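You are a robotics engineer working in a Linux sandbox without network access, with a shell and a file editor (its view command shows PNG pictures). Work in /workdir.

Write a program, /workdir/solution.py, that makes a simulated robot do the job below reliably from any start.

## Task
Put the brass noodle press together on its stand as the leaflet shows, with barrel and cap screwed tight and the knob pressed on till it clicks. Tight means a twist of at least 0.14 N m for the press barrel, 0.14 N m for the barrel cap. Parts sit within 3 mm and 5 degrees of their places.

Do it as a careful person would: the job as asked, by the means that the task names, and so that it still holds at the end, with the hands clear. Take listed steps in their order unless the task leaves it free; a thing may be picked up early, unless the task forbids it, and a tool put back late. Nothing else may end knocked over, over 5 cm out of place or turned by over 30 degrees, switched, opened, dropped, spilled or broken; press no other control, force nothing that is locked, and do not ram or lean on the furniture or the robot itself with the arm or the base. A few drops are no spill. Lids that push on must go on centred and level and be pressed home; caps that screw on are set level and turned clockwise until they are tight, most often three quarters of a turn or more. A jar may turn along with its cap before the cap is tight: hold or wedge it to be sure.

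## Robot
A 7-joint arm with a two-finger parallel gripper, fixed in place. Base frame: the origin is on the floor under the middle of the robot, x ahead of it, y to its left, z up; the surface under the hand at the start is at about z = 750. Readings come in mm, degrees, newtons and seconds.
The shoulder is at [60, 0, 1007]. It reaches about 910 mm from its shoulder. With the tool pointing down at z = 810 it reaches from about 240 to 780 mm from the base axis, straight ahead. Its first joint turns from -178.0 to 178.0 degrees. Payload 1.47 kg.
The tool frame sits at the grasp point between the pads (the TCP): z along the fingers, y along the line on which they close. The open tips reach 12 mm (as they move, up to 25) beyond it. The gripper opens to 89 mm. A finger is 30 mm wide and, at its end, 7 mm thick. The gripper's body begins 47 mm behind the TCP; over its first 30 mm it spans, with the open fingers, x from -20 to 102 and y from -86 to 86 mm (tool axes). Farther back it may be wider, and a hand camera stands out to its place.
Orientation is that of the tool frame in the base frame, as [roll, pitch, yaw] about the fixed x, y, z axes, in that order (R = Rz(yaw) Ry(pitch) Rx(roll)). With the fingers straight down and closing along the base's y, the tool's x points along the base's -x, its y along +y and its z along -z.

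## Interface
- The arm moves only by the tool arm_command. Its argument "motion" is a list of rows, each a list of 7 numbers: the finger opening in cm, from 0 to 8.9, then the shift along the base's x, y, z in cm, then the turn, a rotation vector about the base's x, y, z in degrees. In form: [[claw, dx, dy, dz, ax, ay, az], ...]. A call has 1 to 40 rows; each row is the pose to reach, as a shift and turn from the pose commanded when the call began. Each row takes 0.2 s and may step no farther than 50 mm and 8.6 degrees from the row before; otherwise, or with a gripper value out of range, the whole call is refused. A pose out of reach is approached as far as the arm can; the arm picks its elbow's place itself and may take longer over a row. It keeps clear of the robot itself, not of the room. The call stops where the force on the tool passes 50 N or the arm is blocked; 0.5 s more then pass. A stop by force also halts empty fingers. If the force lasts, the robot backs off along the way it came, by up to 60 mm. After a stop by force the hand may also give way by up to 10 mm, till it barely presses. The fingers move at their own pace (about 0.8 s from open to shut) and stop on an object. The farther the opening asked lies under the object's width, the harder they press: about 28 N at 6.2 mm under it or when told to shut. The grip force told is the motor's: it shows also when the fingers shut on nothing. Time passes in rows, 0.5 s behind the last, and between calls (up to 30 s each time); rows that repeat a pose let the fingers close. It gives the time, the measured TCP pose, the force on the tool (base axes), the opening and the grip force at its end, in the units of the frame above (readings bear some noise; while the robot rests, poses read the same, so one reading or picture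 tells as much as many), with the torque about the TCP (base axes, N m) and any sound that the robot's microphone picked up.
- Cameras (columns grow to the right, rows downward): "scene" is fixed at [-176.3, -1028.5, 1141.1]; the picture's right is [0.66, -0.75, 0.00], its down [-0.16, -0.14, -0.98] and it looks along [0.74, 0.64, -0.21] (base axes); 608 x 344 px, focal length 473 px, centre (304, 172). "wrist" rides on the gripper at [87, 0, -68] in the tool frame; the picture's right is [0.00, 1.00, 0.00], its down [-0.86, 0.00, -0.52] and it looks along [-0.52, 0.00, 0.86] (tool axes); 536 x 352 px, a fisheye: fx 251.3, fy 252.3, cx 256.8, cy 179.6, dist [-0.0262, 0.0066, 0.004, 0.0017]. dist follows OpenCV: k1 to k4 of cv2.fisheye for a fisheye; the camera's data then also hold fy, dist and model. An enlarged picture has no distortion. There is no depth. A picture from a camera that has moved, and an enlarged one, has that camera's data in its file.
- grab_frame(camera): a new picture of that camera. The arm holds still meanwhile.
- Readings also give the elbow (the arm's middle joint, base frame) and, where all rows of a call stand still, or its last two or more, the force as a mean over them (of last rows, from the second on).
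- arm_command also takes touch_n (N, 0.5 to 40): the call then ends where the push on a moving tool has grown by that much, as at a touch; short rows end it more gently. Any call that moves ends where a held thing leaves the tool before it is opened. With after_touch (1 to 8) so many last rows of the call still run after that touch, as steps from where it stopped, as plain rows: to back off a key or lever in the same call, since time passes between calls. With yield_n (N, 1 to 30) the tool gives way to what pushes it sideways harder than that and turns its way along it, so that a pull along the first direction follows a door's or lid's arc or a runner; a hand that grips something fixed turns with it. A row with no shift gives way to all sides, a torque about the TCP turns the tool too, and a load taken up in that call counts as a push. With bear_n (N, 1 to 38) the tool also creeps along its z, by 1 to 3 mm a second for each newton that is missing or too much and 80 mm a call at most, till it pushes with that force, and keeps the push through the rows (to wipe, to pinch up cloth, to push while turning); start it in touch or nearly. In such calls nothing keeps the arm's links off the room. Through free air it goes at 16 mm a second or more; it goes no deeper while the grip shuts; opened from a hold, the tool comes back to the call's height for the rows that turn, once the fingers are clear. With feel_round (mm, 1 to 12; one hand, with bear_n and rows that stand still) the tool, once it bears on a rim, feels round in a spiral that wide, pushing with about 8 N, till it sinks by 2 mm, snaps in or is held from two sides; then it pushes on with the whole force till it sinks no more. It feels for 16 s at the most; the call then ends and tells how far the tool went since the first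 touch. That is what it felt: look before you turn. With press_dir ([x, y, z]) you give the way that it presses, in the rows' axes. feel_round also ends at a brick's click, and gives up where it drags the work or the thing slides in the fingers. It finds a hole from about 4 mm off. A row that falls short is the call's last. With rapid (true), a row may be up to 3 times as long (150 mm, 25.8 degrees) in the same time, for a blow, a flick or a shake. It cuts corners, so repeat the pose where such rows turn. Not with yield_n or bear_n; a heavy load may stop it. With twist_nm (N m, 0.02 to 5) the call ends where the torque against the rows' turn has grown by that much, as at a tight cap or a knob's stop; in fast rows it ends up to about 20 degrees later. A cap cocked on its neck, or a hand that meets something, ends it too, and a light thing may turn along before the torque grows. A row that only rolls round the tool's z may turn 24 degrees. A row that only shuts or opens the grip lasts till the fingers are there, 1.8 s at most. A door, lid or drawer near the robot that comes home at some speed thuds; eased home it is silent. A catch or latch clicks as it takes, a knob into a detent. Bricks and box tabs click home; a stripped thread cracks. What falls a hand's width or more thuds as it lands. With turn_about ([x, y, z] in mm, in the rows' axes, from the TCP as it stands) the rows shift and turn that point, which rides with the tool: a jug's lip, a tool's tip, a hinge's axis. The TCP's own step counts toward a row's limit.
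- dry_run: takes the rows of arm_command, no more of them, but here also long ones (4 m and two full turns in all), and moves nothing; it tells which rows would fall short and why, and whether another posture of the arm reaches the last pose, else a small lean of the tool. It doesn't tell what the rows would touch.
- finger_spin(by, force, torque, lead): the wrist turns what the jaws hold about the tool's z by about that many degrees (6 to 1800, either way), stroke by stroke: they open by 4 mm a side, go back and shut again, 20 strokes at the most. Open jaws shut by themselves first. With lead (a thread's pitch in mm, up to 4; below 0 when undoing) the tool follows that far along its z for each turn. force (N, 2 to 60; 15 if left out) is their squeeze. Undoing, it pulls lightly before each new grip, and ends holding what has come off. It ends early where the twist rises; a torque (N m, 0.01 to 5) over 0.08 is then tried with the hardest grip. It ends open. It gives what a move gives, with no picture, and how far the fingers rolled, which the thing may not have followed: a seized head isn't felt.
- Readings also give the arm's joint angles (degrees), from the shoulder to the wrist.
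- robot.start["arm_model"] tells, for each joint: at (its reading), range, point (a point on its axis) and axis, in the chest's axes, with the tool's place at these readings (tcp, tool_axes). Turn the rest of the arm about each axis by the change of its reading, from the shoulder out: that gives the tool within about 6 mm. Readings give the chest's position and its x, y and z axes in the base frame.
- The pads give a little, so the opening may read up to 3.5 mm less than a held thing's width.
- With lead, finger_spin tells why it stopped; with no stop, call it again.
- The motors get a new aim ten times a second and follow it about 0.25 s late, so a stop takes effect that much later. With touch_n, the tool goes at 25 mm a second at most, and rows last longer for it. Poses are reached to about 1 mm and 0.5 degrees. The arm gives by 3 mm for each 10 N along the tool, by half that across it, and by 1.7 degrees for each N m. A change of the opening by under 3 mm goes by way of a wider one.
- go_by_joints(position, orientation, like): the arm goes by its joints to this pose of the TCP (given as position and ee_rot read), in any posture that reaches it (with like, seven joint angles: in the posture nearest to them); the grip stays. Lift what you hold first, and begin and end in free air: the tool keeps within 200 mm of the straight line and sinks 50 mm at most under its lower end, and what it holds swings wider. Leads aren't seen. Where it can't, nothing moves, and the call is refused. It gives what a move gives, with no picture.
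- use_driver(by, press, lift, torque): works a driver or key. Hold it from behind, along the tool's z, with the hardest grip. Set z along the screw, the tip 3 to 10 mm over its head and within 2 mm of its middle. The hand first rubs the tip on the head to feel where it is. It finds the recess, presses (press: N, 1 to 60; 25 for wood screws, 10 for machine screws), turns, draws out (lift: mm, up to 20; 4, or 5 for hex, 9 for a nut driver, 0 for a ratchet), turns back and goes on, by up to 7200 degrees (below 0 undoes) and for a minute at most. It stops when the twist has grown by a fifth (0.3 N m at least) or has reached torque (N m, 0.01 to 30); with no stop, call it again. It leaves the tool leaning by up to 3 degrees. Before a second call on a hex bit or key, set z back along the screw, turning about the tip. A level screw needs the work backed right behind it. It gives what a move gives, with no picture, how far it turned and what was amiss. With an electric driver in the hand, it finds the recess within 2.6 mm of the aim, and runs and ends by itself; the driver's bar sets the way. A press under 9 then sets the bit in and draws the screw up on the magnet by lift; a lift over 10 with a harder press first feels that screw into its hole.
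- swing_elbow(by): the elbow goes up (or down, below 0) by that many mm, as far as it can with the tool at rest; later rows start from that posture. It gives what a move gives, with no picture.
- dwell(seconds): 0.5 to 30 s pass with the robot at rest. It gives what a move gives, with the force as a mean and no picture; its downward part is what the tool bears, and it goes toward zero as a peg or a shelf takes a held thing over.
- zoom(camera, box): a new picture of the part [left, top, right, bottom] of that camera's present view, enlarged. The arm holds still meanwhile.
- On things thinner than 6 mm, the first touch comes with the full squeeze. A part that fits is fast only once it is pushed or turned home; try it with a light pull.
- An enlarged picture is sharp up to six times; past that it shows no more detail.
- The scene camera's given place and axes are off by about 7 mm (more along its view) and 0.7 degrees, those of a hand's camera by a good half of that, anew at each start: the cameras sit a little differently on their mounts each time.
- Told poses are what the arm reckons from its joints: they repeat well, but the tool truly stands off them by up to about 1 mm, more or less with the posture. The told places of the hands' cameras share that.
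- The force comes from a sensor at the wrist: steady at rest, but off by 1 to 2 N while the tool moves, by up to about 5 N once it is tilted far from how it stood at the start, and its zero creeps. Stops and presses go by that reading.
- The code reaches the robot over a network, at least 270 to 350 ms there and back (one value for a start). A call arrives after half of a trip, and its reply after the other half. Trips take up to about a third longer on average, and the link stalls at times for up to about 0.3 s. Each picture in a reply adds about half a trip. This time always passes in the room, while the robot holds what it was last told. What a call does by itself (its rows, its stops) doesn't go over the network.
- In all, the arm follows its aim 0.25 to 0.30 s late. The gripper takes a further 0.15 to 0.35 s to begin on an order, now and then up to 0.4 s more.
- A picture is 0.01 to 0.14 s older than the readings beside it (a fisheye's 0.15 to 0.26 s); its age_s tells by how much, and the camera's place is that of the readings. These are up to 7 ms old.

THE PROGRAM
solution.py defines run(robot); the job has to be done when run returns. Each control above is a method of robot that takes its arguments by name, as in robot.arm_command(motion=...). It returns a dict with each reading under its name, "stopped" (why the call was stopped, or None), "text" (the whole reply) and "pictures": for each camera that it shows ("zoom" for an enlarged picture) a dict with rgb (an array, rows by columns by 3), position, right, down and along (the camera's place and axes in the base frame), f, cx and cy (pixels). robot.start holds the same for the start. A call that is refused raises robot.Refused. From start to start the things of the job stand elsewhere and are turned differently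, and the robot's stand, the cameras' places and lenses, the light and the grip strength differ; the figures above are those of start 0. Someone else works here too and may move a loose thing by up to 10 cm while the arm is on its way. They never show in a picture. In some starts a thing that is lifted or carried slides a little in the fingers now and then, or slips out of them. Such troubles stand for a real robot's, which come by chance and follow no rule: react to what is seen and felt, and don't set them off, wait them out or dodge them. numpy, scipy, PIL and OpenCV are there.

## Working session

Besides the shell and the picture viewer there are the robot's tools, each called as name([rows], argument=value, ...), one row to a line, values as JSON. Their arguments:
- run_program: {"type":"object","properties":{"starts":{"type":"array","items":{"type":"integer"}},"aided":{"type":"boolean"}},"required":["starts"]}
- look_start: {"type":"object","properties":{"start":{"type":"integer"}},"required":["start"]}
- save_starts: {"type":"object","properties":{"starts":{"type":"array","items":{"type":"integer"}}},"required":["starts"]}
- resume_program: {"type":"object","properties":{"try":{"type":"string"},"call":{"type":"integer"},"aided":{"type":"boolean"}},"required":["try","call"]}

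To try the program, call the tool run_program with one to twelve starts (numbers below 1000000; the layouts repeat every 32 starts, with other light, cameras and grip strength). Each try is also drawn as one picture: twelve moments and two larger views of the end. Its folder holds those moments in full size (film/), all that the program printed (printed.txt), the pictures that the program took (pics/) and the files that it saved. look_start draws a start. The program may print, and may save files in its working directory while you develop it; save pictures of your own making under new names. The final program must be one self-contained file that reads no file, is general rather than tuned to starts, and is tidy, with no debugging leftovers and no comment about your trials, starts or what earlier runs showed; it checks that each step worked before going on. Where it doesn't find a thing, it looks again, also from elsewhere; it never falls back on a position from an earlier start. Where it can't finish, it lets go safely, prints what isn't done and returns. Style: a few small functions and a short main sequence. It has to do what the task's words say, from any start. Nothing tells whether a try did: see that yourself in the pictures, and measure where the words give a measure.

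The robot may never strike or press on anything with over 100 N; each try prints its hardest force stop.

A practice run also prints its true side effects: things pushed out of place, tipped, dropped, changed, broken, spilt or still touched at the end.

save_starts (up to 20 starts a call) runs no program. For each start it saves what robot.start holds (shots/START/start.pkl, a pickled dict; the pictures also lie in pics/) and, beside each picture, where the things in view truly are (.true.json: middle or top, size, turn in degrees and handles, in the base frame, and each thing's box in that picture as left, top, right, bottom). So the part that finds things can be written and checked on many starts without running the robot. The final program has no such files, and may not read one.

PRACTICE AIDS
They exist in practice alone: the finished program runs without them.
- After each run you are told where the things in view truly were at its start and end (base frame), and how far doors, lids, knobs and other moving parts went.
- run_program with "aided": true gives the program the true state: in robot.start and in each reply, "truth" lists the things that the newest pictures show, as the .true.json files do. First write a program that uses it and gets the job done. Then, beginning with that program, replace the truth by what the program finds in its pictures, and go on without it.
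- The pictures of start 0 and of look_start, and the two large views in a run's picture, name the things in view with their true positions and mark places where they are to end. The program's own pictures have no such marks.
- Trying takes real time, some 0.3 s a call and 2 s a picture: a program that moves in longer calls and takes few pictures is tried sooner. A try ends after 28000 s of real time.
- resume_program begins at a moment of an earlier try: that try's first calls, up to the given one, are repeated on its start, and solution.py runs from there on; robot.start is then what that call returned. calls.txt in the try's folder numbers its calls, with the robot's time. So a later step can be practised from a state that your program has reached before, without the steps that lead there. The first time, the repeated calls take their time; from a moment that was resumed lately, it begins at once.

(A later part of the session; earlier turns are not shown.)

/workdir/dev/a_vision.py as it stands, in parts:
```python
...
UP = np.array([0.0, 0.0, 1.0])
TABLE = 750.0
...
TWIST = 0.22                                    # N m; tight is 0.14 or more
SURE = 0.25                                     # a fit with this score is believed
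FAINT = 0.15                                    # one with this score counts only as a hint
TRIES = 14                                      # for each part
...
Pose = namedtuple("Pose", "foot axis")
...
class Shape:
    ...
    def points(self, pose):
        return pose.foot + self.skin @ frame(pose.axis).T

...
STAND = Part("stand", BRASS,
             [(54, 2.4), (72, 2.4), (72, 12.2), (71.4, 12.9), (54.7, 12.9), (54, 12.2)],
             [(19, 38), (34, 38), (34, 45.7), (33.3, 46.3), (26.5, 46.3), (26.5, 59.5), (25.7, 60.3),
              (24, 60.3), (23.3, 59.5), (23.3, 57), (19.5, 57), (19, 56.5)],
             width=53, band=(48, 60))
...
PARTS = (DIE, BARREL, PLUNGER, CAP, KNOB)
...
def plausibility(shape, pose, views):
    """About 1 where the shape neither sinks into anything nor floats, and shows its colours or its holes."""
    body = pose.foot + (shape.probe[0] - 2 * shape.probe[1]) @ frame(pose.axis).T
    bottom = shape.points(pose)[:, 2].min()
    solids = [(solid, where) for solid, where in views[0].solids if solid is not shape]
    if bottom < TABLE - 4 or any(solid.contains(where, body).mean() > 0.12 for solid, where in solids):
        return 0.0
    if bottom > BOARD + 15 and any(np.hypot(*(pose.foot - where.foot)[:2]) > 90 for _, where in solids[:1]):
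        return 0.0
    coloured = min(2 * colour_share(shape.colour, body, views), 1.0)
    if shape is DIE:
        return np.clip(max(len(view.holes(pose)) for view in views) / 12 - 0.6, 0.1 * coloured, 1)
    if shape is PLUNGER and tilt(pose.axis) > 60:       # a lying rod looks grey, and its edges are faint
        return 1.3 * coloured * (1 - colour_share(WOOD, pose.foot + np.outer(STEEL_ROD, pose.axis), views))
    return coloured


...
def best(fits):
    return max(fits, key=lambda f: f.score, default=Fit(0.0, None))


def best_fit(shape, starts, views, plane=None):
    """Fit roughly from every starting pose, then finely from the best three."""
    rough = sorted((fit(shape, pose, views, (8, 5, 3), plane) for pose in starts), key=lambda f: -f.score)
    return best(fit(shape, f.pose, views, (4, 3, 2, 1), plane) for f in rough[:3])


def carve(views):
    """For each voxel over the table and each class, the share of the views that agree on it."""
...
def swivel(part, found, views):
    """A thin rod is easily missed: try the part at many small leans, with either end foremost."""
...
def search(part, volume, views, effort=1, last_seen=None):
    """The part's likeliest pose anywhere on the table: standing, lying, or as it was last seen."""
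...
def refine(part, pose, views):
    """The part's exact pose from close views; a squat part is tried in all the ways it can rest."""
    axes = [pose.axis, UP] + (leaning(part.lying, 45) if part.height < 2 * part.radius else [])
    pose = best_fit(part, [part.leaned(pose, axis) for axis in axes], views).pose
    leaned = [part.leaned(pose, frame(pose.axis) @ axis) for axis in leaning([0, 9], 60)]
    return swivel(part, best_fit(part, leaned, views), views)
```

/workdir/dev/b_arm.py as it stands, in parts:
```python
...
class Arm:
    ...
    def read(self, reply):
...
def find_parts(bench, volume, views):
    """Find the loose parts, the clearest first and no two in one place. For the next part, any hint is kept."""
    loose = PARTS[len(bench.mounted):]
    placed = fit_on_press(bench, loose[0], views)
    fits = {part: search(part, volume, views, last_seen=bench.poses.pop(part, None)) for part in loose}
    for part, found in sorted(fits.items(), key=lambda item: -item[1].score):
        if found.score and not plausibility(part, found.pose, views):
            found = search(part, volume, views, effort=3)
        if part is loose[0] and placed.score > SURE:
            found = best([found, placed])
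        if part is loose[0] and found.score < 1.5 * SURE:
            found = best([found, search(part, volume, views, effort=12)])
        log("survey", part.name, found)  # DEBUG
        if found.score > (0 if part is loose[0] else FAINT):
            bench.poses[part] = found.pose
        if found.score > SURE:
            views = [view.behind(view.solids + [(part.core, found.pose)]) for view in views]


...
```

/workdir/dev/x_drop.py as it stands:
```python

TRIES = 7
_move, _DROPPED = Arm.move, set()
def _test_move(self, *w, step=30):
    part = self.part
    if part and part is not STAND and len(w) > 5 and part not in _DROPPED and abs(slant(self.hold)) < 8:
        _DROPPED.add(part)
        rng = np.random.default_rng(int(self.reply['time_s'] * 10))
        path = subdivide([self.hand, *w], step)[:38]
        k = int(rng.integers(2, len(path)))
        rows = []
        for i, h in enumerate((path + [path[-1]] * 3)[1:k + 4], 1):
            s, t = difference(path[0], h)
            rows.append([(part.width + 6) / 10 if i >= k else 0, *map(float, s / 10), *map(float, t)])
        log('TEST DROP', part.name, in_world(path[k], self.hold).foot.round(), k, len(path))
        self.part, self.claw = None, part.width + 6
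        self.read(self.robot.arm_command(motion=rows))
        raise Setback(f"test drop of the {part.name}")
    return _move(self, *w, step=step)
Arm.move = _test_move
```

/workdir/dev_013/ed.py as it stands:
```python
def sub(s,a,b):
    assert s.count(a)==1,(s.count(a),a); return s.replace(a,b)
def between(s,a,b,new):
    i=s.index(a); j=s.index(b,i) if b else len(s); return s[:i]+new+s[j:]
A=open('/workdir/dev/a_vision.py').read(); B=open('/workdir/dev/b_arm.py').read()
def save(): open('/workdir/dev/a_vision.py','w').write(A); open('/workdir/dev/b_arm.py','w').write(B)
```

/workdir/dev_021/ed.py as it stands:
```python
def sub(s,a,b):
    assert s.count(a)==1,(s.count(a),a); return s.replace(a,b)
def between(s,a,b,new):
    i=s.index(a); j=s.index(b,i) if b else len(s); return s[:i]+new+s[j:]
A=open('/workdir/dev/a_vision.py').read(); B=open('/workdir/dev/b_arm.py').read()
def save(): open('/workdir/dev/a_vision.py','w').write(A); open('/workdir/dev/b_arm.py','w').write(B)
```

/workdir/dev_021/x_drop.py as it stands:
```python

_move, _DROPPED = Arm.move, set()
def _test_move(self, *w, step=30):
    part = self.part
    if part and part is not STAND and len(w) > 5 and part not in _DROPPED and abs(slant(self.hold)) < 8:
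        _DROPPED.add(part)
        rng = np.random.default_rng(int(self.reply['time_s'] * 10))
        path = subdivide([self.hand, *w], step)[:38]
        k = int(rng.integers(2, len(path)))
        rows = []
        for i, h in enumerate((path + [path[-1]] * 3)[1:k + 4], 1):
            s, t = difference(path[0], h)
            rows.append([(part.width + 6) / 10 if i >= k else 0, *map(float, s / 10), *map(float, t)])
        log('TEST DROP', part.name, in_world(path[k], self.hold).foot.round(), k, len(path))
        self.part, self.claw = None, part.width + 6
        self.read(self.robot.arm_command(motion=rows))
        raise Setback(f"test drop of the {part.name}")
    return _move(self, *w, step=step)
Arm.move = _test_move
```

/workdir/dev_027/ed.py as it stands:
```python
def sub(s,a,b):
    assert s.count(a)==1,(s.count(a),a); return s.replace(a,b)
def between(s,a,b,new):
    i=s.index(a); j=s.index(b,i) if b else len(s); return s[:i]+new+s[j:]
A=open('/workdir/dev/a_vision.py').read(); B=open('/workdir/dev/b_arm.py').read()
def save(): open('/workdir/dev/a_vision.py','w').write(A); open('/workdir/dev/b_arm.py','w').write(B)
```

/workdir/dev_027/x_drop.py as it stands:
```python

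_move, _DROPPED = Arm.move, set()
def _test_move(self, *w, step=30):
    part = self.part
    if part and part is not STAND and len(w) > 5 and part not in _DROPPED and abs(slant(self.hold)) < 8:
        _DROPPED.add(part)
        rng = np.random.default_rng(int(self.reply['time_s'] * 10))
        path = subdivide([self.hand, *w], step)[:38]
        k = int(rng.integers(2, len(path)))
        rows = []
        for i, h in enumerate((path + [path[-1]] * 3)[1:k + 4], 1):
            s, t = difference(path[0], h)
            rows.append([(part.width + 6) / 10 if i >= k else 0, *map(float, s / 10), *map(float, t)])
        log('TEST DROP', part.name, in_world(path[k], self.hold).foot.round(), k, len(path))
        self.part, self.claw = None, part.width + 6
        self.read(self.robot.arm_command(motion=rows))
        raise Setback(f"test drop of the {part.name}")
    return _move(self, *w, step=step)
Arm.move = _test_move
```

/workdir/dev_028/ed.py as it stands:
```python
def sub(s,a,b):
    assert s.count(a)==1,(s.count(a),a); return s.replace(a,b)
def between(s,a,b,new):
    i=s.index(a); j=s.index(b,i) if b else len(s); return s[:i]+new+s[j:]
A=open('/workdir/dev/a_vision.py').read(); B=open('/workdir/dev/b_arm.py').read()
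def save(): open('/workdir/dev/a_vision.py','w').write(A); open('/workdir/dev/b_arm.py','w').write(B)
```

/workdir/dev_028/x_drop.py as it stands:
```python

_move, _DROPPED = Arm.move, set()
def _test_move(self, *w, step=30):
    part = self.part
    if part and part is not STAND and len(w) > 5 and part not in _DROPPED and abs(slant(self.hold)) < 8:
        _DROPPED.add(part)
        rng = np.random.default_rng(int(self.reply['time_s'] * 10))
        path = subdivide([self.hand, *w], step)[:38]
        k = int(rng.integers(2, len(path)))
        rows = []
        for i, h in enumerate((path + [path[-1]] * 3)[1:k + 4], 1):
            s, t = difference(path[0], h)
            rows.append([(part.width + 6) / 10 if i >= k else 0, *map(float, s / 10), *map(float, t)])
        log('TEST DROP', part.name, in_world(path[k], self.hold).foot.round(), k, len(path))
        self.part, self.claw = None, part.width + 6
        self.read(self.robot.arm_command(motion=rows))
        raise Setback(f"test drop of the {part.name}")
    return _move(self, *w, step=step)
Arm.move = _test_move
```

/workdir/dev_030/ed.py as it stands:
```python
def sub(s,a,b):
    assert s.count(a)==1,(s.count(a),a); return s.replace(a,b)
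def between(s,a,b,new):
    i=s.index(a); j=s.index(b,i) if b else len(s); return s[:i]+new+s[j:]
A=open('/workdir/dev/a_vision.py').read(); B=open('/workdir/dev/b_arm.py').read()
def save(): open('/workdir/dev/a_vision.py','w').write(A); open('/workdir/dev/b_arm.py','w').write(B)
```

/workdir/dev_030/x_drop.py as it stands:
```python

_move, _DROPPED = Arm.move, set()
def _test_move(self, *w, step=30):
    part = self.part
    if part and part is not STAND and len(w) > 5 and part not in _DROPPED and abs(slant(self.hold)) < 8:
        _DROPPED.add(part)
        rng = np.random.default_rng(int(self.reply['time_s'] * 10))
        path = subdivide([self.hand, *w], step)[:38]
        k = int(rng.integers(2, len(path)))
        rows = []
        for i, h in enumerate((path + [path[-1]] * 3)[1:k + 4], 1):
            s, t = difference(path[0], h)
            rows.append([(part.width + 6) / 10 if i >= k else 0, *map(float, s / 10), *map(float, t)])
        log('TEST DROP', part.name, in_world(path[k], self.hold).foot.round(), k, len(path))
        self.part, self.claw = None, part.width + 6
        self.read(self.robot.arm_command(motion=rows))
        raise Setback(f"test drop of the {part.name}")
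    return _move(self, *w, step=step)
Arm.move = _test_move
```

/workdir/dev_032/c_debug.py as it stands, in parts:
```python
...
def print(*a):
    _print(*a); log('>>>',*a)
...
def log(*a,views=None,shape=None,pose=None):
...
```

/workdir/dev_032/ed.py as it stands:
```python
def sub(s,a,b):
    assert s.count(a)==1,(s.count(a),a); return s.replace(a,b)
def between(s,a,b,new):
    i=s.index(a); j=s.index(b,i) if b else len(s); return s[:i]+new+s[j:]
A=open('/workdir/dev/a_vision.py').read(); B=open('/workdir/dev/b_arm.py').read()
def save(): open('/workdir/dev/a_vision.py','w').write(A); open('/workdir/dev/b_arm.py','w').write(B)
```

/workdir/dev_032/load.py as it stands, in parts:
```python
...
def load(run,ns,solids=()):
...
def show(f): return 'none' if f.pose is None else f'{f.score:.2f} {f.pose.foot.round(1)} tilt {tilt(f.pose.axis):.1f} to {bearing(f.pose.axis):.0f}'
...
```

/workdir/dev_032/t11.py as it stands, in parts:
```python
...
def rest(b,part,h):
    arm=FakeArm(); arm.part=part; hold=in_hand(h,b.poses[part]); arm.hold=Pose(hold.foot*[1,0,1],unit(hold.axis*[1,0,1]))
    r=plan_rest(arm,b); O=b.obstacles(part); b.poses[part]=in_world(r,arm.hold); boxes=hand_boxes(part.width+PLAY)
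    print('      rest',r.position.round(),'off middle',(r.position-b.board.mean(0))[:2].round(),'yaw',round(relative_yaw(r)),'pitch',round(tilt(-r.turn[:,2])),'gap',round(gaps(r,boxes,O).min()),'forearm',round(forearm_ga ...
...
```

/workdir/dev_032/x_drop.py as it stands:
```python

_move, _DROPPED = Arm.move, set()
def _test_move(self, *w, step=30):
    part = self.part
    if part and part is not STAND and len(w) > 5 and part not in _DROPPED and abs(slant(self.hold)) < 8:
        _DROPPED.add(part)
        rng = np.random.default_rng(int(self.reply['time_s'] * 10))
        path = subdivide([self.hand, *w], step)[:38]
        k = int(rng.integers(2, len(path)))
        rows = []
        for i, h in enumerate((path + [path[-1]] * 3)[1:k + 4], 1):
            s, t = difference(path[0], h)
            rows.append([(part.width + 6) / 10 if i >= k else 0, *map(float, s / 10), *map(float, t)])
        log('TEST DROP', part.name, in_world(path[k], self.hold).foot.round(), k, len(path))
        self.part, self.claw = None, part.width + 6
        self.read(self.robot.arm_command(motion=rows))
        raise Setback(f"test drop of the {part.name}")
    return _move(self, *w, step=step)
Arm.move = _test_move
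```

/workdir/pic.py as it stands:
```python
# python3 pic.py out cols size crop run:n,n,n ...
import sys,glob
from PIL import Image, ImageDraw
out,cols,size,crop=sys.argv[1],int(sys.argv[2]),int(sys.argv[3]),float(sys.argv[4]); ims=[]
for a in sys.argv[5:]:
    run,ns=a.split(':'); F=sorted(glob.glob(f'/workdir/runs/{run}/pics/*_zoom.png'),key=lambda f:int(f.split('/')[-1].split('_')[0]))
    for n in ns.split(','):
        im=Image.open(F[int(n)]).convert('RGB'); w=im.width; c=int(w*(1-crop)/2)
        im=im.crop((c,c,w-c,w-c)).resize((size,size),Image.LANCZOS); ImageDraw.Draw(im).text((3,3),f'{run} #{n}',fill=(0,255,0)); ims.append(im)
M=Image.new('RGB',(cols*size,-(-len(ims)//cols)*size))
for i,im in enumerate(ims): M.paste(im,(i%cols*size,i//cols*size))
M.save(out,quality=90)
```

run_program(starts=[240,241,242,243,244,245,246,247], aided=true)

```text
start 240: the program ran to its end; ended at 1574 s after 537 calls; force stops 0; side effects: none; picture: runs/035_start240/film.png
truly, at the start (base frame, mm): press stand middle [669.0, -286.0, 780.0], turned 75.0 degrees; noodle die middle [584.0, -33.0, 769.0], turned -89.0 degrees; plunger middle [583.0, 99.0, 817.0], turned -154.0 degrees; press barrel middle [715.0, -73.0, 805.0], turned 62.0 degrees; barrel cap middle [596.0, 240.0, 767.0], turned 89.0 degrees; wooden knob middle [686.0, 190.0, 775.0], turned -173.0 degrees; press board middle [637.0, 68.0, 758.0], turned -89.0 degrees
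truly, at the end (base frame, mm): press stand middle [656.0, -276.0, 780.0], turned 73.0 degrees; plunger middle [657.0, -276.0, 872.0], turned 160.0 degrees; press barrel middle [656.0, -276.0, 845.0], turned 65.0 degrees; barrel cap middle [656.0, -276.0, 892.0], turned 52.0 degrees; wooden knob middle [657.0, -276.0, 935.0], turned -180.0 degrees; leaflet middle [916.0, -456.0, 883.0], turned -94.0 degrees; tumbler middle [830.0, -55.0, 796.0], turned -90.0 degrees
Setback: test drop of the die.
Setback: test drop of the barrel.
Setback: test drop of the plunger.
Setback: test drop of the cap.
Setback: test drop of the knob.
The press is put together.

start 241: the program ran to its end; ended at 1591 s after 565 calls; force stops 0; side effects: none; picture: runs/035_start241/film.png
truly, at the start (base frame, mm): press stand middle [552.0, -290.0, 780.0], turned 86.0 degrees; noodle die middle [482.0, -57.0, 769.0], turned -91.0 degrees; plunger middle [558.0, 17.0, 817.0], turned 75.0 degrees; press barrel middle [578.0, -70.0, 805.0], turned -176.0 degrees; barrel cap middle [468.0, 98.0, 769.0], turned -114.0 degrees; wooden knob middle [599.0, 119.0, 775.0], turned 96.0 degrees; press board middle [539.0, 42.0, 758.0], turned -91.0 degrees
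truly, at the end (base frame, mm): press stand middle [552.0, -290.0, 780.0], turned 86.0 degrees; plunger middle [552.0, -290.0, 872.0], turned 37.0 degrees; press barrel middle [552.0, -290.0, 845.0], turned -82.0 degrees; barrel cap middle [552.0, -290.0, 892.0], turned -158.0 degrees; wooden knob middle [552.0, -290.0, 935.0], turned 4.0 degrees; leaflet middle [835.0, -453.0, 883.0], turned -84.0 degrees; tumbler middle [730.0, -55.0, 796.0], turned -90.0 degrees
Setback: test drop of the die.
Setback: test drop of the barrel.
Setback: test drop of the plunger.
Setback: test drop of the cap.
Setback: the cap slipped out of the fingers.
Setback: test drop of the knob.
The press is put together.

start 242: the program ran to its end; ended at 1836 s after 645 calls; force stops 0; side effects: none; picture: runs/035_start242/film.png
truly, at the start (base frame, mm): press stand middle [619.0, -447.0, 780.0], turned -112.0 degrees; noodle die middle [480.0, -192.0, 769.0], turned -93.0 degrees; plunger middle [621.0, -329.0, 769.0], turned 8.0 degrees; press barrel middle [457.0, -280.0, 802.0], turned 11.0 degrees; barrel cap middle [544.0, -273.0, 766.0], turned -109.0 degrees; wooden knob middle [588.0, -8.0, 775.0], turned -175.0 degrees; press board middle [539.0, -94.0, 758.0], turned -93.0 degrees; tumbler middle [730.0, -205.0, 796.0], turned -90.0 degrees
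truly, at the end (base frame, mm): press stand middle [569.0, -412.0, 780.0], turned -113.0 degrees; plunger middle [570.0, -412.0, 872.0], turned 41.0 degrees; press barrel middle [569.0, -412.0, 845.0], turned -32.0 degrees; barrel cap middle [569.0, -412.0, 892.0], turned 169.0 degrees; wooden knob middle [570.0, -412.0, 935.0], turned 124.0 degrees; tumbler middle [731.0, -206.0, 796.0], turned -90.0 degrees; press board middle [539.0, -94.0, 758.0], turned -93.0 degrees; leaflet middle [870.0, -603.0, 883.0], turned -88.0 degrees
Setback: test drop of the die.
Setback: test drop of the barrel.
Setback: test drop of the plunger.
Setback: the fingers met something on their way to the plunger.
Setback: test drop of the cap.
Setback: test drop of the knob.
The press is put together.

start 243: the program ran to its end; ended at 1735 s after 605 calls; force stops 0; side effects: none; picture: runs/035_start243/film.png
truly, at the start (base frame, mm): press stand middle [504.0, -435.0, 780.0], turned -176.0 degrees; noodle die middle [448.0, -209.0, 769.0], turned -89.0 degrees; plunger middle [433.0, 134.0, 809.0], turned 124.0 degrees; press barrel middle [523.0, -182.0, 805.0], turned 107.0 degrees; barrel cap middle [406.0, -47.0, 769.0], turned -31.0 degrees; wooden knob middle [451.0, -342.0, 767.0], turned -134.0 degrees; press board middle [501.0, -108.0, 758.0], turned -89.0 degrees; teaspoon middle [645.0, -70.0, 757.0], turned -84.0 degrees; tumbler middle [680.0, -205.0, 796.0], turned -90.0 degrees
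truly, at the end (base frame, mm): press stand middle [504.0, -434.0, 780.0], turned -178.0 degrees; plunger middle [505.0, -435.0, 872.0], turned 54.0 degrees; press barrel middle [504.0, -434.0, 845.0], turned 146.0 degrees; barrel cap middle [504.0, -434.0, 892.0], turned 155.0 degrees; wooden knob middle [505.0, -435.0, 935.0], turned -77.0 degrees; tumbler middle [680.0, -205.0, 796.0], turned -90.0 degrees; leaflet middle [801.0, -613.0, 883.0], turned -86.0 degrees
Setback: test drop of the die.
Setback: test drop of the barrel.
Setback: test drop of the plunger.
Setback: test drop of the cap.
Setback: test drop of the knob.
The press is put together.

start 244: the program ran to its end; ended at 1154 s after 425 calls; force stops 0; side effects: none; picture: runs/035_start244/film.png
truly, at the start (base frame, mm): press stand middle [569.0, -239.0, 780.0], turned 149.0 degrees; noodle die middle [553.0, -40.0, 769.0], turned -90.0 degrees; plunger middle [712.0, -188.0, 763.0], turned 150.0 degrees; press barrel middle [473.0, -61.0, 803.0], turned -85.0 degrees; barrel cap middle [622.0, 234.0, 767.0], turned 147.0 degrees; wooden knob middle [519.0, 82.0, 775.0], turned 9.0 degrees; press board middle [608.0, 60.0, 758.0], turned -90.0 degrees; teaspoon middle [745.0, 80.0, 757.0], turned -84.0 degrees; tumbler middle [780.0, -55.0, 796.0], turned -90.0 degrees
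truly, at the end (base frame, mm): press stand middle [586.0, -333.0, 780.0], turned 147.0 degrees; noodle die middle [586.0, -334.0, 810.0], turned -179.0 degrees; plunger middle [712.0, -188.0, 763.0], turned 150.0 degrees; press barrel middle [470.0, -114.0, 777.0], turned -120.0 degrees; barrel cap middle [622.0, 234.0, 767.0], turned 147.0 degrees; wooden knob middle [519.0, 82.0, 775.0], turned 9.0 degrees; leaflet middle [891.0, -450.0, 883.0], turned -89.0 degrees; bread crumb middle [860.0, -200.0, 752.0], turned -90.0 degrees; tumbler middle [780.0, -55.0, 796.0], turned -90.0 degrees; bread crumb middle [867.0, -189.0, 752.0], turned 10.0 degrees; press board middle [608.0, 60.0, 758.0], turned -90.0 degrees; mug middle [915.0, -75.0, 797.0], turned 110.0 degrees; teaspoon middle [745.0, 80.0, 757.0], turned -84.0 degrees
Setback: test drop of the die.
Setback: test drop of the barrel.
Setback: the barrel is not where it was.
Setback: the barrel is not where it was.
Setback: the barrel is not where it was.
Setback: the barrel is not where it was.
Setback: the barrel is not where it was.
Setback: the barrel is not where it was.
Not done: fitting the barrel, plunger, cap, knob.

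start 245: the program ran to its end; ended at 1834 s after 619 calls; force stops 0; side effects: none; picture: runs/035_start245/film.png
truly, at the start (base frame, mm): press stand middle [653.0, -355.0, 780.0], turned 122.0 degrees; noodle die middle [584.0, 4.0, 769.0], turned -94.0 degrees; plunger middle [673.0, 51.0, 817.0], turned -27.0 degrees; press barrel middle [567.0, 195.0, 805.0], turned 165.0 degrees; barrel cap middle [685.0, 276.0, 766.0], turned 134.0 degrees; wooden knob middle [584.0, 95.0, 775.0], turned -104.0 degrees; press board middle [645.0, 101.0, 758.0], turned -94.0 degrees
truly, at the end (base frame, mm): press stand middle [666.0, -242.0, 780.0], turned 115.0 degrees; plunger middle [666.0, -242.0, 872.0], turned -46.0 degrees; press barrel middle [666.0, -242.0, 845.0], turned -157.0 degrees; barrel cap middle [666.0, -242.0, 892.0], turned 111.0 degrees; wooden knob middle [666.0, -242.0, 935.0], turned -93.0 degrees; tumbler middle [830.0, -55.0, 796.0], turned -90.0 degrees; leaflet middle [946.0, -453.0, 883.0], turned -83.0 degrees
Setback: the stand is not where it was.
Setback: test drop of the die.
Setback: test drop of the barrel.
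Setback: test drop of the plunger.
Setback: test drop of the cap.
Setback: test drop of the knob.
The press is put together.

start 246: the program ran to its end; ended at 1616 s after 546 calls; force stops 0; side effects: none; picture: runs/035_start246/film.png
truly, at the start (base frame, mm): press stand middle [501.0, -268.0, 780.0], turned -88.0 degrees; noodle die middle [503.0, -40.0, 769.0], turned -90.0 degrees; plunger middle [642.0, -171.0, 809.0], turned 24.0 degrees; press barrel middle [466.0, 176.0, 805.0], turned -178.0 degrees; barrel cap middle [460.0, 58.0, 769.0], turned 38.0 degrees; wooden knob middle [542.0, 200.0, 775.0], turned 76.0 degrees
truly, at the end (base frame, mm): press stand middle [501.0, -268.0, 780.0], turned -88.0 degrees; plunger middle [501.0, -269.0, 872.0], turned 3.0 degrees; press barrel middle [501.0, -268.0, 845.0], turned 169.0 degrees; barrel cap middle [501.0, -268.0, 892.0], turned -2.0 degrees; wooden knob middle [501.0, -269.0, 935.0], turned 10.0 degrees; tumbler middle [730.0, -55.0, 796.0], turned -90.0 degrees; leaflet middle [850.0, -457.0, 883.0], turned -94.0 degrees
Setback: test drop of the die.
Setback: test drop of the barrel.
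Setback: the barrel slipped out of the fingers.
Setback: test drop of the plunger.
Setback: test drop of the cap.
Setback: test drop of the knob.
The press is put together.

start 247: the program ran to its end; ended at 1595 s after 550 calls; force stops 0; side effects: none; picture: runs/035_start247/film.png
truly, at the start (base frame, mm): press stand middle [580.0, -357.0, 780.0], turned 95.0 degrees; noodle die middle [503.0, -90.0, 769.0], turned -90.0 degrees; plunger middle [421.0, 31.0, 809.0], turned 171.0 degrees; press barrel middle [630.0, -119.0, 805.0], turned -70.0 degrees; barrel cap middle [469.0, -233.0, 761.0], turned -176.0 degrees; wooden knob middle [594.0, -27.0, 775.0], turned 86.0 degrees
truly, at the end (base frame, mm): press stand middle [580.0, -356.0, 780.0], turned 94.0 degrees; plunger middle [580.0, -356.0, 872.0], turned 139.0 degrees; press barrel middle [580.0, -356.0, 845.0], turned -71.0 degrees; barrel cap middle [580.0, -356.0, 892.0], turned -179.0 degrees; wooden knob middle [580.0, -356.0, 935.0], turned -142.0 degrees; bread crumb middle [810.0, -250.0, 752.0], turned -90.0 degrees; leaflet middle [883.0, -509.0, 883.0], turned -90.0 degrees; tumbler middle [730.0, -105.0, 796.0], turned -90.0 degrees
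Setback: test drop of the die.
Setback: test drop of the barrel.
Setback: test drop of the plunger.
Setback: test drop of the cap.
Setback: test drop of the knob.
The press is put together.
```

```bash
cd /workdir; grep -v "stops so far" runs/035_start244/log.txt | grep -v "survey \(cap\|knob\)" | cut -c1-160 | sed -n 1,60p
```

```text
76 stand 0.56 [ 569.6 -239.1  750. ] tilt 0.0 to 137 [ 0.6   2.44 13.59] [-0.25  0.65  0.41]
76 survey plunger 0.68 [ 707.  -129.7  771.2] tilt 97.0 to -85
76 survey die 0.59 [553.4 -39.9 766.9] tilt 1.2 to 69
76 survey barrel 0.53 [482.4 -60.6 756.4] tilt 10.8 to 180
119 locate die 0.76 [553.3 -39.7 766.3] tilt 0.2 to 166 #14
119 offset die [-16.3 199.3 -40.7] 0.1
119 grip die cost 34 bite 2.5 yaw 5 slant 0 rest 0
133 last look die 0.74 [553.4 -39.4 766.3] tilt 0.0 to -12 #17
139 TEST DROP die [575. -85. 784.] 9 15
142 >>> Setback: test drop of the die.
220 stand 0.57 [ 587.1 -332.8  750. ] tilt 0.0 to 1 [ 0.52  2.34 13.51] [-0.23  0.7   0.27]
220 survey plunger 0.67 [ 707.2 -129.2  770.5] tilt 97.6 to -85
220 survey die 0.64 [575.2 -88.1 758.3] tilt 1.5 to -44
220 survey barrel 0.52 [482.3 -60.6 756.3] tilt 11.1 to 179
262 locate die 0.75 [575.2 -88.2 758.5] tilt 0.2 to -100 #32
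262 offset die [-11.8 244.6 -48.5] 0.1
262 grip die cost 33 bite 2.5 yaw -50 slant 0 rest 0
278 last look die 0.79 [575.4 -88.7 758.5] tilt 0.0 to 120 #35
286 press 0.63 [ 587. -333.  750.] tilt 0.0 to 41 #36
286 hold die 0.70 [ 0.1  0.  26.3] tilt 179.5 to -0 was [ 0.4 -0.  24.7] 0.7 #37
286    taken [ 0.4  0.  25.9] -0.0
290 insert die proud 1.1 True
306 press 0.59 [ 586.9 -332.7  750. ] tilt 0.0 to 39 #38
306 locate die 0.59 [ 586.7 -333.2  807.1] tilt 1.5 to 102 #38
306 offset die [-0.3 -0.5 -0.2] 0.2
320 locate barrel 0.61 [482.4 -60.5 756.1] tilt 10.9 to 179 #41
320 grip barrel cost 0 bite 20.0 yaw -66 slant 0 rest 0
332 last look barrel 0.59 [482.6 -60.9 756.2] tilt 10.9 to 179 #44
338 TEST DROP barrel [ 548. -212.  809.] 12 17
342 >>> Setback: test drop of the barrel.
441 stand 0.55 [ 586.9 -332.8  750. ] tilt 0.0 to -47 [ 0.87  2.17 13.69] [-0.28  0.64  0.33]
441 survey plunger 0.74 [ 707.3 -129.7  770.7] tilt 96.9 to -85
441 survey barrel 0.22 [ 491.4 -123.6  763.2] tilt 11.8 to 177
484 locate barrel 0.18 [ 501.2 -120.9  754.2] tilt 15.4 to -174 #62
484 >>> Setback: the barrel is not where it was.
564 stand 0.55 [ 586.9 -332.7  750. ] tilt 0.0 to 59 [ 0.16  1.81 13.46] [-0.34  0.74  0.31]
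564 survey plunger 0.69 [ 706.7 -129.   771.7] tilt 97.9 to -85
564 survey barrel 0.30 [ 514.  -135.1  783.4] tilt 95.0 to 154
608 locate barrel 0.47 [ 514.9 -128.8  783.9] tilt 98.5 to 161 #79
608 grip barrel cost 174 bite 10 yaw 176 slant -63 rest 0
620 last look barrel 0.00 [ 514.4 -129.2  783.2] tilt 98.5 to 161 #82
620 >>> Setback: the barrel is not where it was.
704 stand 0.56 [ 587.1 -332.8  750. ] tilt 0.0 to -103 [ 0.47  2.01 13.62] [-0.29  0.7   0.31]
704 survey plunger 0.69 [ 706.7 -129.4  770.9] tilt 97.5 to -85
704 survey barrel 0.38 [ 515.8 -129.3  781.4] tilt 94.8 to 161
747 locate barrel 0.48 [ 514.9 -128.8  783.8] tilt 98.6 to 161 #97
747 grip barrel cost 242 bite 10 yaw 176 slant -84 rest 0
767 last look barrel 0.00 [ 514.4 -129.   783.4] tilt 98.6 to 161 #100
767 >>> Setback: the barrel is not where it was.
865 stand 0.56 [ 587.  -332.8  750. ] tilt 0.0 to -9 [ 0.81  1.89 13.77] [-0.33  0.63  0.34]
865 survey plunger 0.73 [ 707.6 -129.8  770.4] tilt 96.8 to -85
865 survey barrel 0.26 [ 428.6 -104.2  783.5] tilt 97.0 to -14
908 locate barrel 0.00 [ 426.9 -108.   771.5] tilt 88.3 to -8 #118
908 >>> Setback: the barrel is not where it was.
984 stand 0.57 [ 587.  -332.8  750. ] tilt 0.0 to -121 [ 0.47  2.1  13.68] [-0.27  0.7   0.37]
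984 survey plunger 0.66 [ 707.1 -129.6  770.6] tilt 97.0 to -85
984 survey barrel 0.35 [ 516.1 -127.7  782.5] tilt 95.1 to 164
1027 locate barrel 0.00 [ 514.8 -128.9  783.7] tilt 98.8 to 161 #135
1027 >>> Setback: the barrel is not where it was.
1108 stand 0.56 [ 587.1 -332.9  750. ] tilt 0.0 to 134 [ 0.41  1.84 13.64] [-0.32  0.7   0.34]
```

```bash
cd /workdir && python3 pic.py /tmp/m.png 4 400 1 035_start244:79,80,81,82,65,66,68,69
```

```text
(no output)
```

View /tmp/m.png

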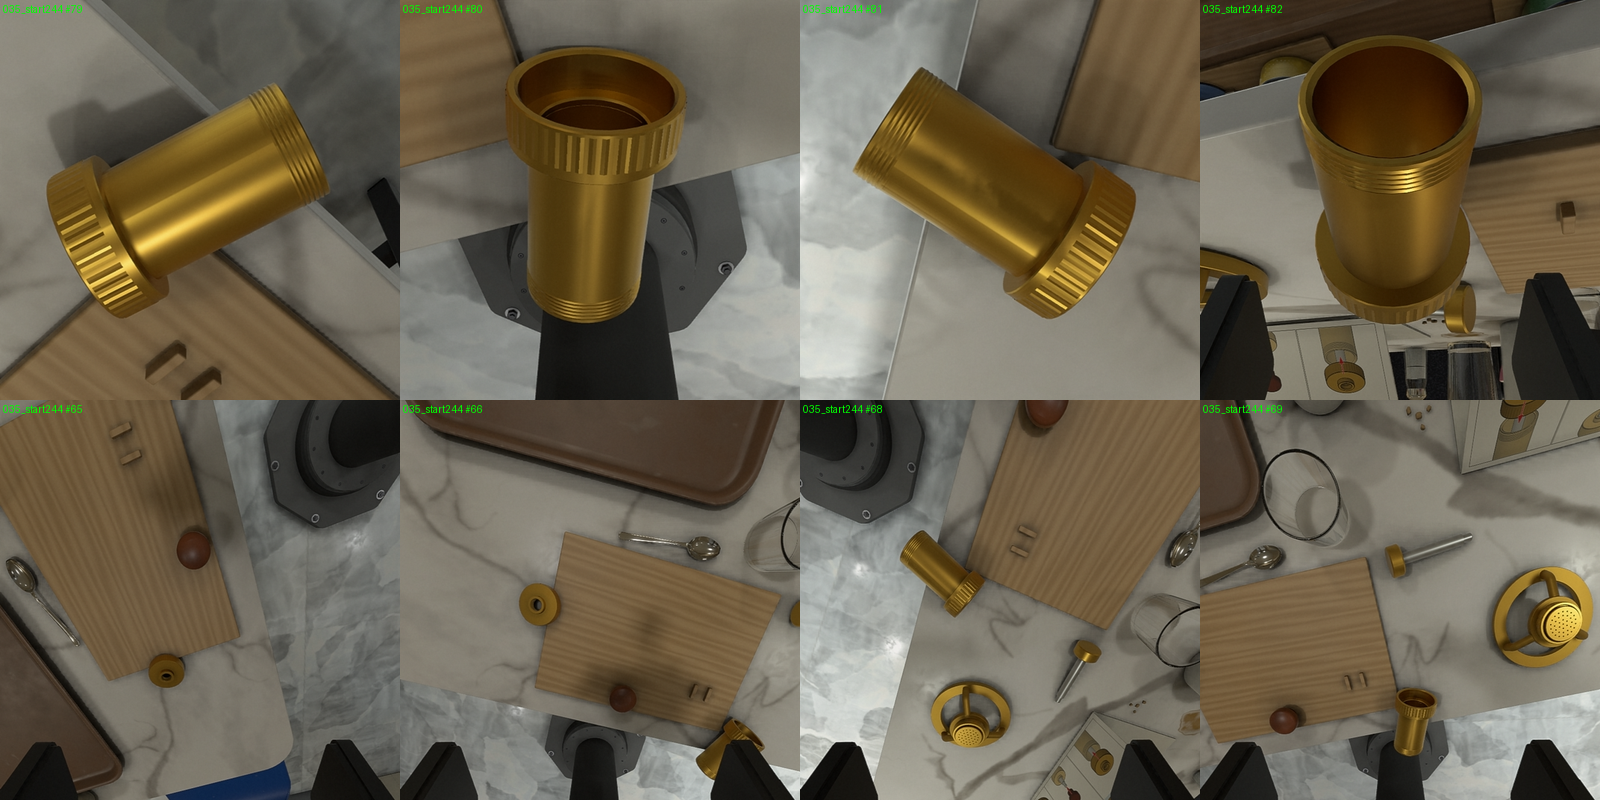

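```bash
cd /workdir && python3 - <<'EOF'
exec(open('dev/ed.py').read())
A=sub(A,'''    bottom = shape.points(pose)[:, 2].min()
    solids =''','''    bottom, underside = np.percentile(shape.points(pose)[:, 2], [0, 3])     # an end may dip over the table's edge
    solids =''')
A=sub(A,"if bottom < TABLE - 4 or any","if underside < TABLE - 4 or any")
A=sub(A,'''    """The part's exact pose from close views; a squat part is tried in all the ways it can rest."""''',
'''    """The part's exact pose from close views, which are searched anew if it is not much as expected."""''')
A=sub(A,'''    return swivel(part, best_fit(part, leaned, views), views)
''','''    found = swivel(part, best_fit(part, leaned, views), views)
    return found if found.score > CLEAR else best([found, search(part, carve(views), views, effort=4)])
''')
A=sub(A,'''SURE = 0.25                                     # a fit with this score is believed
''','''CLEAR = 0.38                                    # a fit with this score ends the search
SURE = 0.25                                     # one with this score is believed
''')
B=sub(B,"found.score < 1.5 * SURE","found.score < CLEAR")
save()
EOF
cat > dev/t15.py <<'EOF'
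exec(open('/workdir/dev/load.py').read())
import time,re
for arg in sys.argv[1:]:
    run,ns=arg.split(':'); P=pickle.load(open(f'/workdir/runs/{run}/meta.pkl','rb'))
    L=[l for l in open(f'/workdir/runs/{run}/log.txt') if len(l.split())>2 and l.split()[1]=='stand']
    for n in map(int,ns.split(',')):
        st=[l for l in L if float(l.split()[0])<=P[n]['t']][-1]; st=Pose(np.array(re.search(r'\[(.*?)\]',st).group(1).split(),float),UP)
        part=next(p for p in PARTS if p.name==P[n]['part']); V=load(run,[n,n+1,n+2],[(STAND,st)]); t=time.time()
        print(run,n,part.name,show(refine(part,Pose(*P[n]['pose']),V)),'took',round(time.time()-t),flush=True)
EOF
python3 dev/t15.py 035_start244:62,118,135 031_start50:70,87 > /tmp/a.txt 2>&1 & python3 dev/t15.py 032_start146:81,98,136,174 > /tmp/b.txt 2>&1; wait; cat /tmp/a.txt /tmp/b.txt; grep -h "locate" runs/03[1-5]_*/log.txt runs/028*/log.txt | awk '$4<0.40 && $4>0.24' | head -20
```

```text
035_start244 62 barrel 0.46 [ 514.8 -129.2  784.1] tilt 98.9 to 161 took 8
035_start244 118 barrel 0.46 [ 514.6 -129.   783.6] tilt 98.7 to 161 took 7
035_start244 135 barrel 0.48 [ 514.8 -128.9  783.7] tilt 98.8 to 161 took 1
031_start50 70 plunger 0.52 [ 620.3 -260.1  769.5] tilt 87.5 to -102 took 5
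031_start50 87 plunger 0.56 [ 620.  -260.   769.1] tilt 87.3 to -101 took 5
032_start146 81 barrel 0.57 [ 511.6 -326.8  783.3] tilt 96.4 to 7 took 8
032_start146 98 barrel 0.24 [ 536.9 -329.3  780.2] tilt 98.1 to -82 took 8
032_start146 136 barrel 0.24 [ 533.8 -300.6  776. ] tilt 72.0 to -81 took 8
032_start146 174 barrel 0.54 [ 511.5 -326.9  782.3] tilt 95.9 to 7 took 8
361 locate plunger 0.32 [552.5 157.1 772. ] tilt 98.3 to 90 #35
660 locate knob 0.39 [556.9 -39.2 758.6] tilt 1.9 to 126 #60
363 locate plunger 0.35 [ 563.2 -130.4  769.5] tilt 90.0 to -92 #35
415 locate plunger 0.38 [538.7   5.4 779.6] tilt 98.4 to 70 #39
680 locate plunger 0.39 [ 638.4 -178.1  771.3] tilt 98.9 to -90 #74
116 locate plunger 0.26 [ 618.1 -269.1  768.8] tilt 90.5 to -87 #14
929 locate knob 0.39 [588.7  -7.1 757.9] tilt 0.5 to -105 #96
365 locate plunger 0.38 [ 706.3 -129.7  771.5] tilt 98.7 to -85 #35
730 locate knob 0.39 [ 491.7 -102.9  756.8] tilt 0.9 to 31 #64
363 locate plunger 0.34 [ 706.8 -130.2  772. ] tilt 98.5 to -85 #35
802 locate knob 0.38 [519.2  81.2 757.9] tilt 1.3 to 127 #78
852 locate knob 0.35 [ 570.9 -249.5  915. ] tilt 2.6 to -68 #84
897 locate knob 0.39 [ 571.5 -251.5  915.1] tilt 2.4 to 75 #87
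356 locate plunger 0.39 [ 397.2 -138.3  771.4] tilt 98.5 to -86 #35
654 locate plunger 0.38 [ 620.6 -261.4  770.2] tilt 89.9 to -104 #70
360 locate plunger 0.38 [553.8 156.8 772.2] tilt 98.7 to 90 #35
508 locate plunger 0.36 [561.  177.6 771.8] tilt 98.1 to 89 #53
560 locate plunger 0.38 [505.7  77.1 758.7] tilt 0.3 to -155 #57
900 locate knob 0.39 [ 605.5 -270.1  914.9] tilt 0.6 to -112 #87
368 locate plunger 0.39 [ 706.2 -130.1  771.9] tilt 98.3 to -85 #35
```

```bash
cd /workdir && python3 - <<'EOF'
exec(open('dev/ed.py').read())
A=sub(A,'''    return found if found.score > CLEAR else best([found, search(part, carve(views), views, effort=4)])
''','''    anew = found if found.score > CLEAR else search(part, carve(views), views, effort=12)
    return anew if anew.score > CLEAR else found
''')
save()
EOF
python3 dev/t15.py 032_start146:98,136; grep -v "stops so far" runs/032_start52/log.txt | grep -B4 -A6 ">>> Setback" | cut -c1-150; echo; grep -v "stops so far" runs/032_start116/log.txt | grep -B7 -A8 "die is not where" | cut -c1-150; echo;  grep -v "stops so far" runs/035_start242/log.txt | grep -B4 -A9 "fingers met" | cut -c1-150
```

```text
032_start146 98 barrel 0.22 [ 522.4 -348.5  793.1] tilt 105.6 to 43 took 15
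032_start146 136 barrel 0.52 [ 511.5 -326.6  782.6] tilt 96.0 to 7 took 14
656 offset cap [0.1 0.1 0.1] 1.9
672 locate knob 0.42 [518.7  80.2 758.1] tilt 0.9 to -134 #60
672 grip knob cost 6 bite 7.5 yaw -55 slant 0 rest 0
682 last look knob 0.00 [518.8  80.  758.1] tilt 0.0 to 75 #63
682 >>> Setback: the knob is not where it was.
764 stand 0.44 [ 569.  -239.2  750. ] tilt 0.0 to 160 [-1.43 -1.98 -3.34] [0.11 0.06 0.29]
764 survey knob 0.37 [555.5 122.8 758.9] tilt 26.1 to -33
789 locate knob 0.47 [564.2 118.3 757.5] tilt 1.1 to -121 #78
789 grip knob cost 4 bite 7.5 yaw -58 slant 0 rest 0
804 last look knob 0.49 [563.9 118.1 757.5] tilt 0.0 to -37 #81
814 press 0.42 [ 569. -240.  750.] tilt 0.0 to 164 #82

224 survey cap 0.52 [622.1 231.  754.9] tilt 14.9 to 85
224 survey barrel 0.46 [482.6 -60.8 755.5] tilt 11.2 to -180
224 survey knob 0.45 [519.8  82.8 756.8] tilt 3.7 to -145
267 locate die 0.72 [571.2 -27.9 764.5] tilt 16.8 to -1 #32
267 offset die [  3.4 211.5 -42.7] 16.8
267 grip die cost 37 bite 2.5 yaw -26 slant 0 rest 0
283 last look die 0.00 [571.5 -28.  764.5] tilt 16.8 to 0 #35
283 >>> Setback: the die is not where it was.
386 stand 0.51 [ 569.5 -239.3  750. ] tilt 0.0 to 40 [-1.29 -0.19 -6.67] [ 0.08 -0.13  0.47]
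386 survey plunger 0.67 [ 707.5 -130.   770.8] tilt 96.5 to -85
386 survey die 0.59 [587.5  29.4 758.8] tilt 2.0 to -110
386 survey cap 0.52 [622.1 231.1 755.4] tilt 14.9 to 88
386 survey barrel 0.46 [482.4 -60.8 755.4] tilt 10.8 to 179
386 survey knob 0.44 [518.6  81.9 757.3] tilt 1.1 to 49
429 locate die 0.67 [587.5  29.  758.4] tilt 0.8 to -75 #53
429 offset die [ 18.1 268.2 -48.8] 0.2

1031 locate plunger 0.56 [ 654.8 -291.6  770.3] tilt 93.2 to 109 #115
1031 offset plunger [  51.4  218.8 -152.5] 93.2
1031 grip plunger cost 191 bite 5.0 yaw 132 slant -83 rest 0
1042 last look plunger 0.47 [ 654.7 -291.3  770. ] tilt 93.2 to 109 #118
1046 >>> Setback: the fingers met something on their way to the plunger.
1144 stand 0.46 [ 569.6 -412.1  750. ] tilt 0.0 to 12 [ 2.57 -0.7  -4.91] [-0.47  0.08  0.28]
1144 survey plunger 0.50 [ 654.  -291.6  770.3] tilt 94.8 to 108
1144 survey cap 0.45 [ 542.9 -269.2  756.1] tilt 14.7 to -82
1144 survey knob 0.38 [605.2 -10.1 763.6] tilt 45.6 to 175
1182 locate plunger 0.57 [ 654.6 -291.5  770.1] tilt 93.1 to 109 #136
1182 offset plunger [  51.2  218.8 -152.7] 93.1
1182 grip plunger cost 225 bite 1.6 yaw 129 slant -78 rest 0
1194 last look plunger 0.49 [ 654.9 -291.6  770.3] tilt 93.1 to 109 #139
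1208 set down [ 468. -106.  848.] -0.3
```

```bash
cd /workdir && ./build.sh dev/x_drop.py; rm -rf dev_036; cp -r dev dev_036
```

```text
1337 solution.py
```

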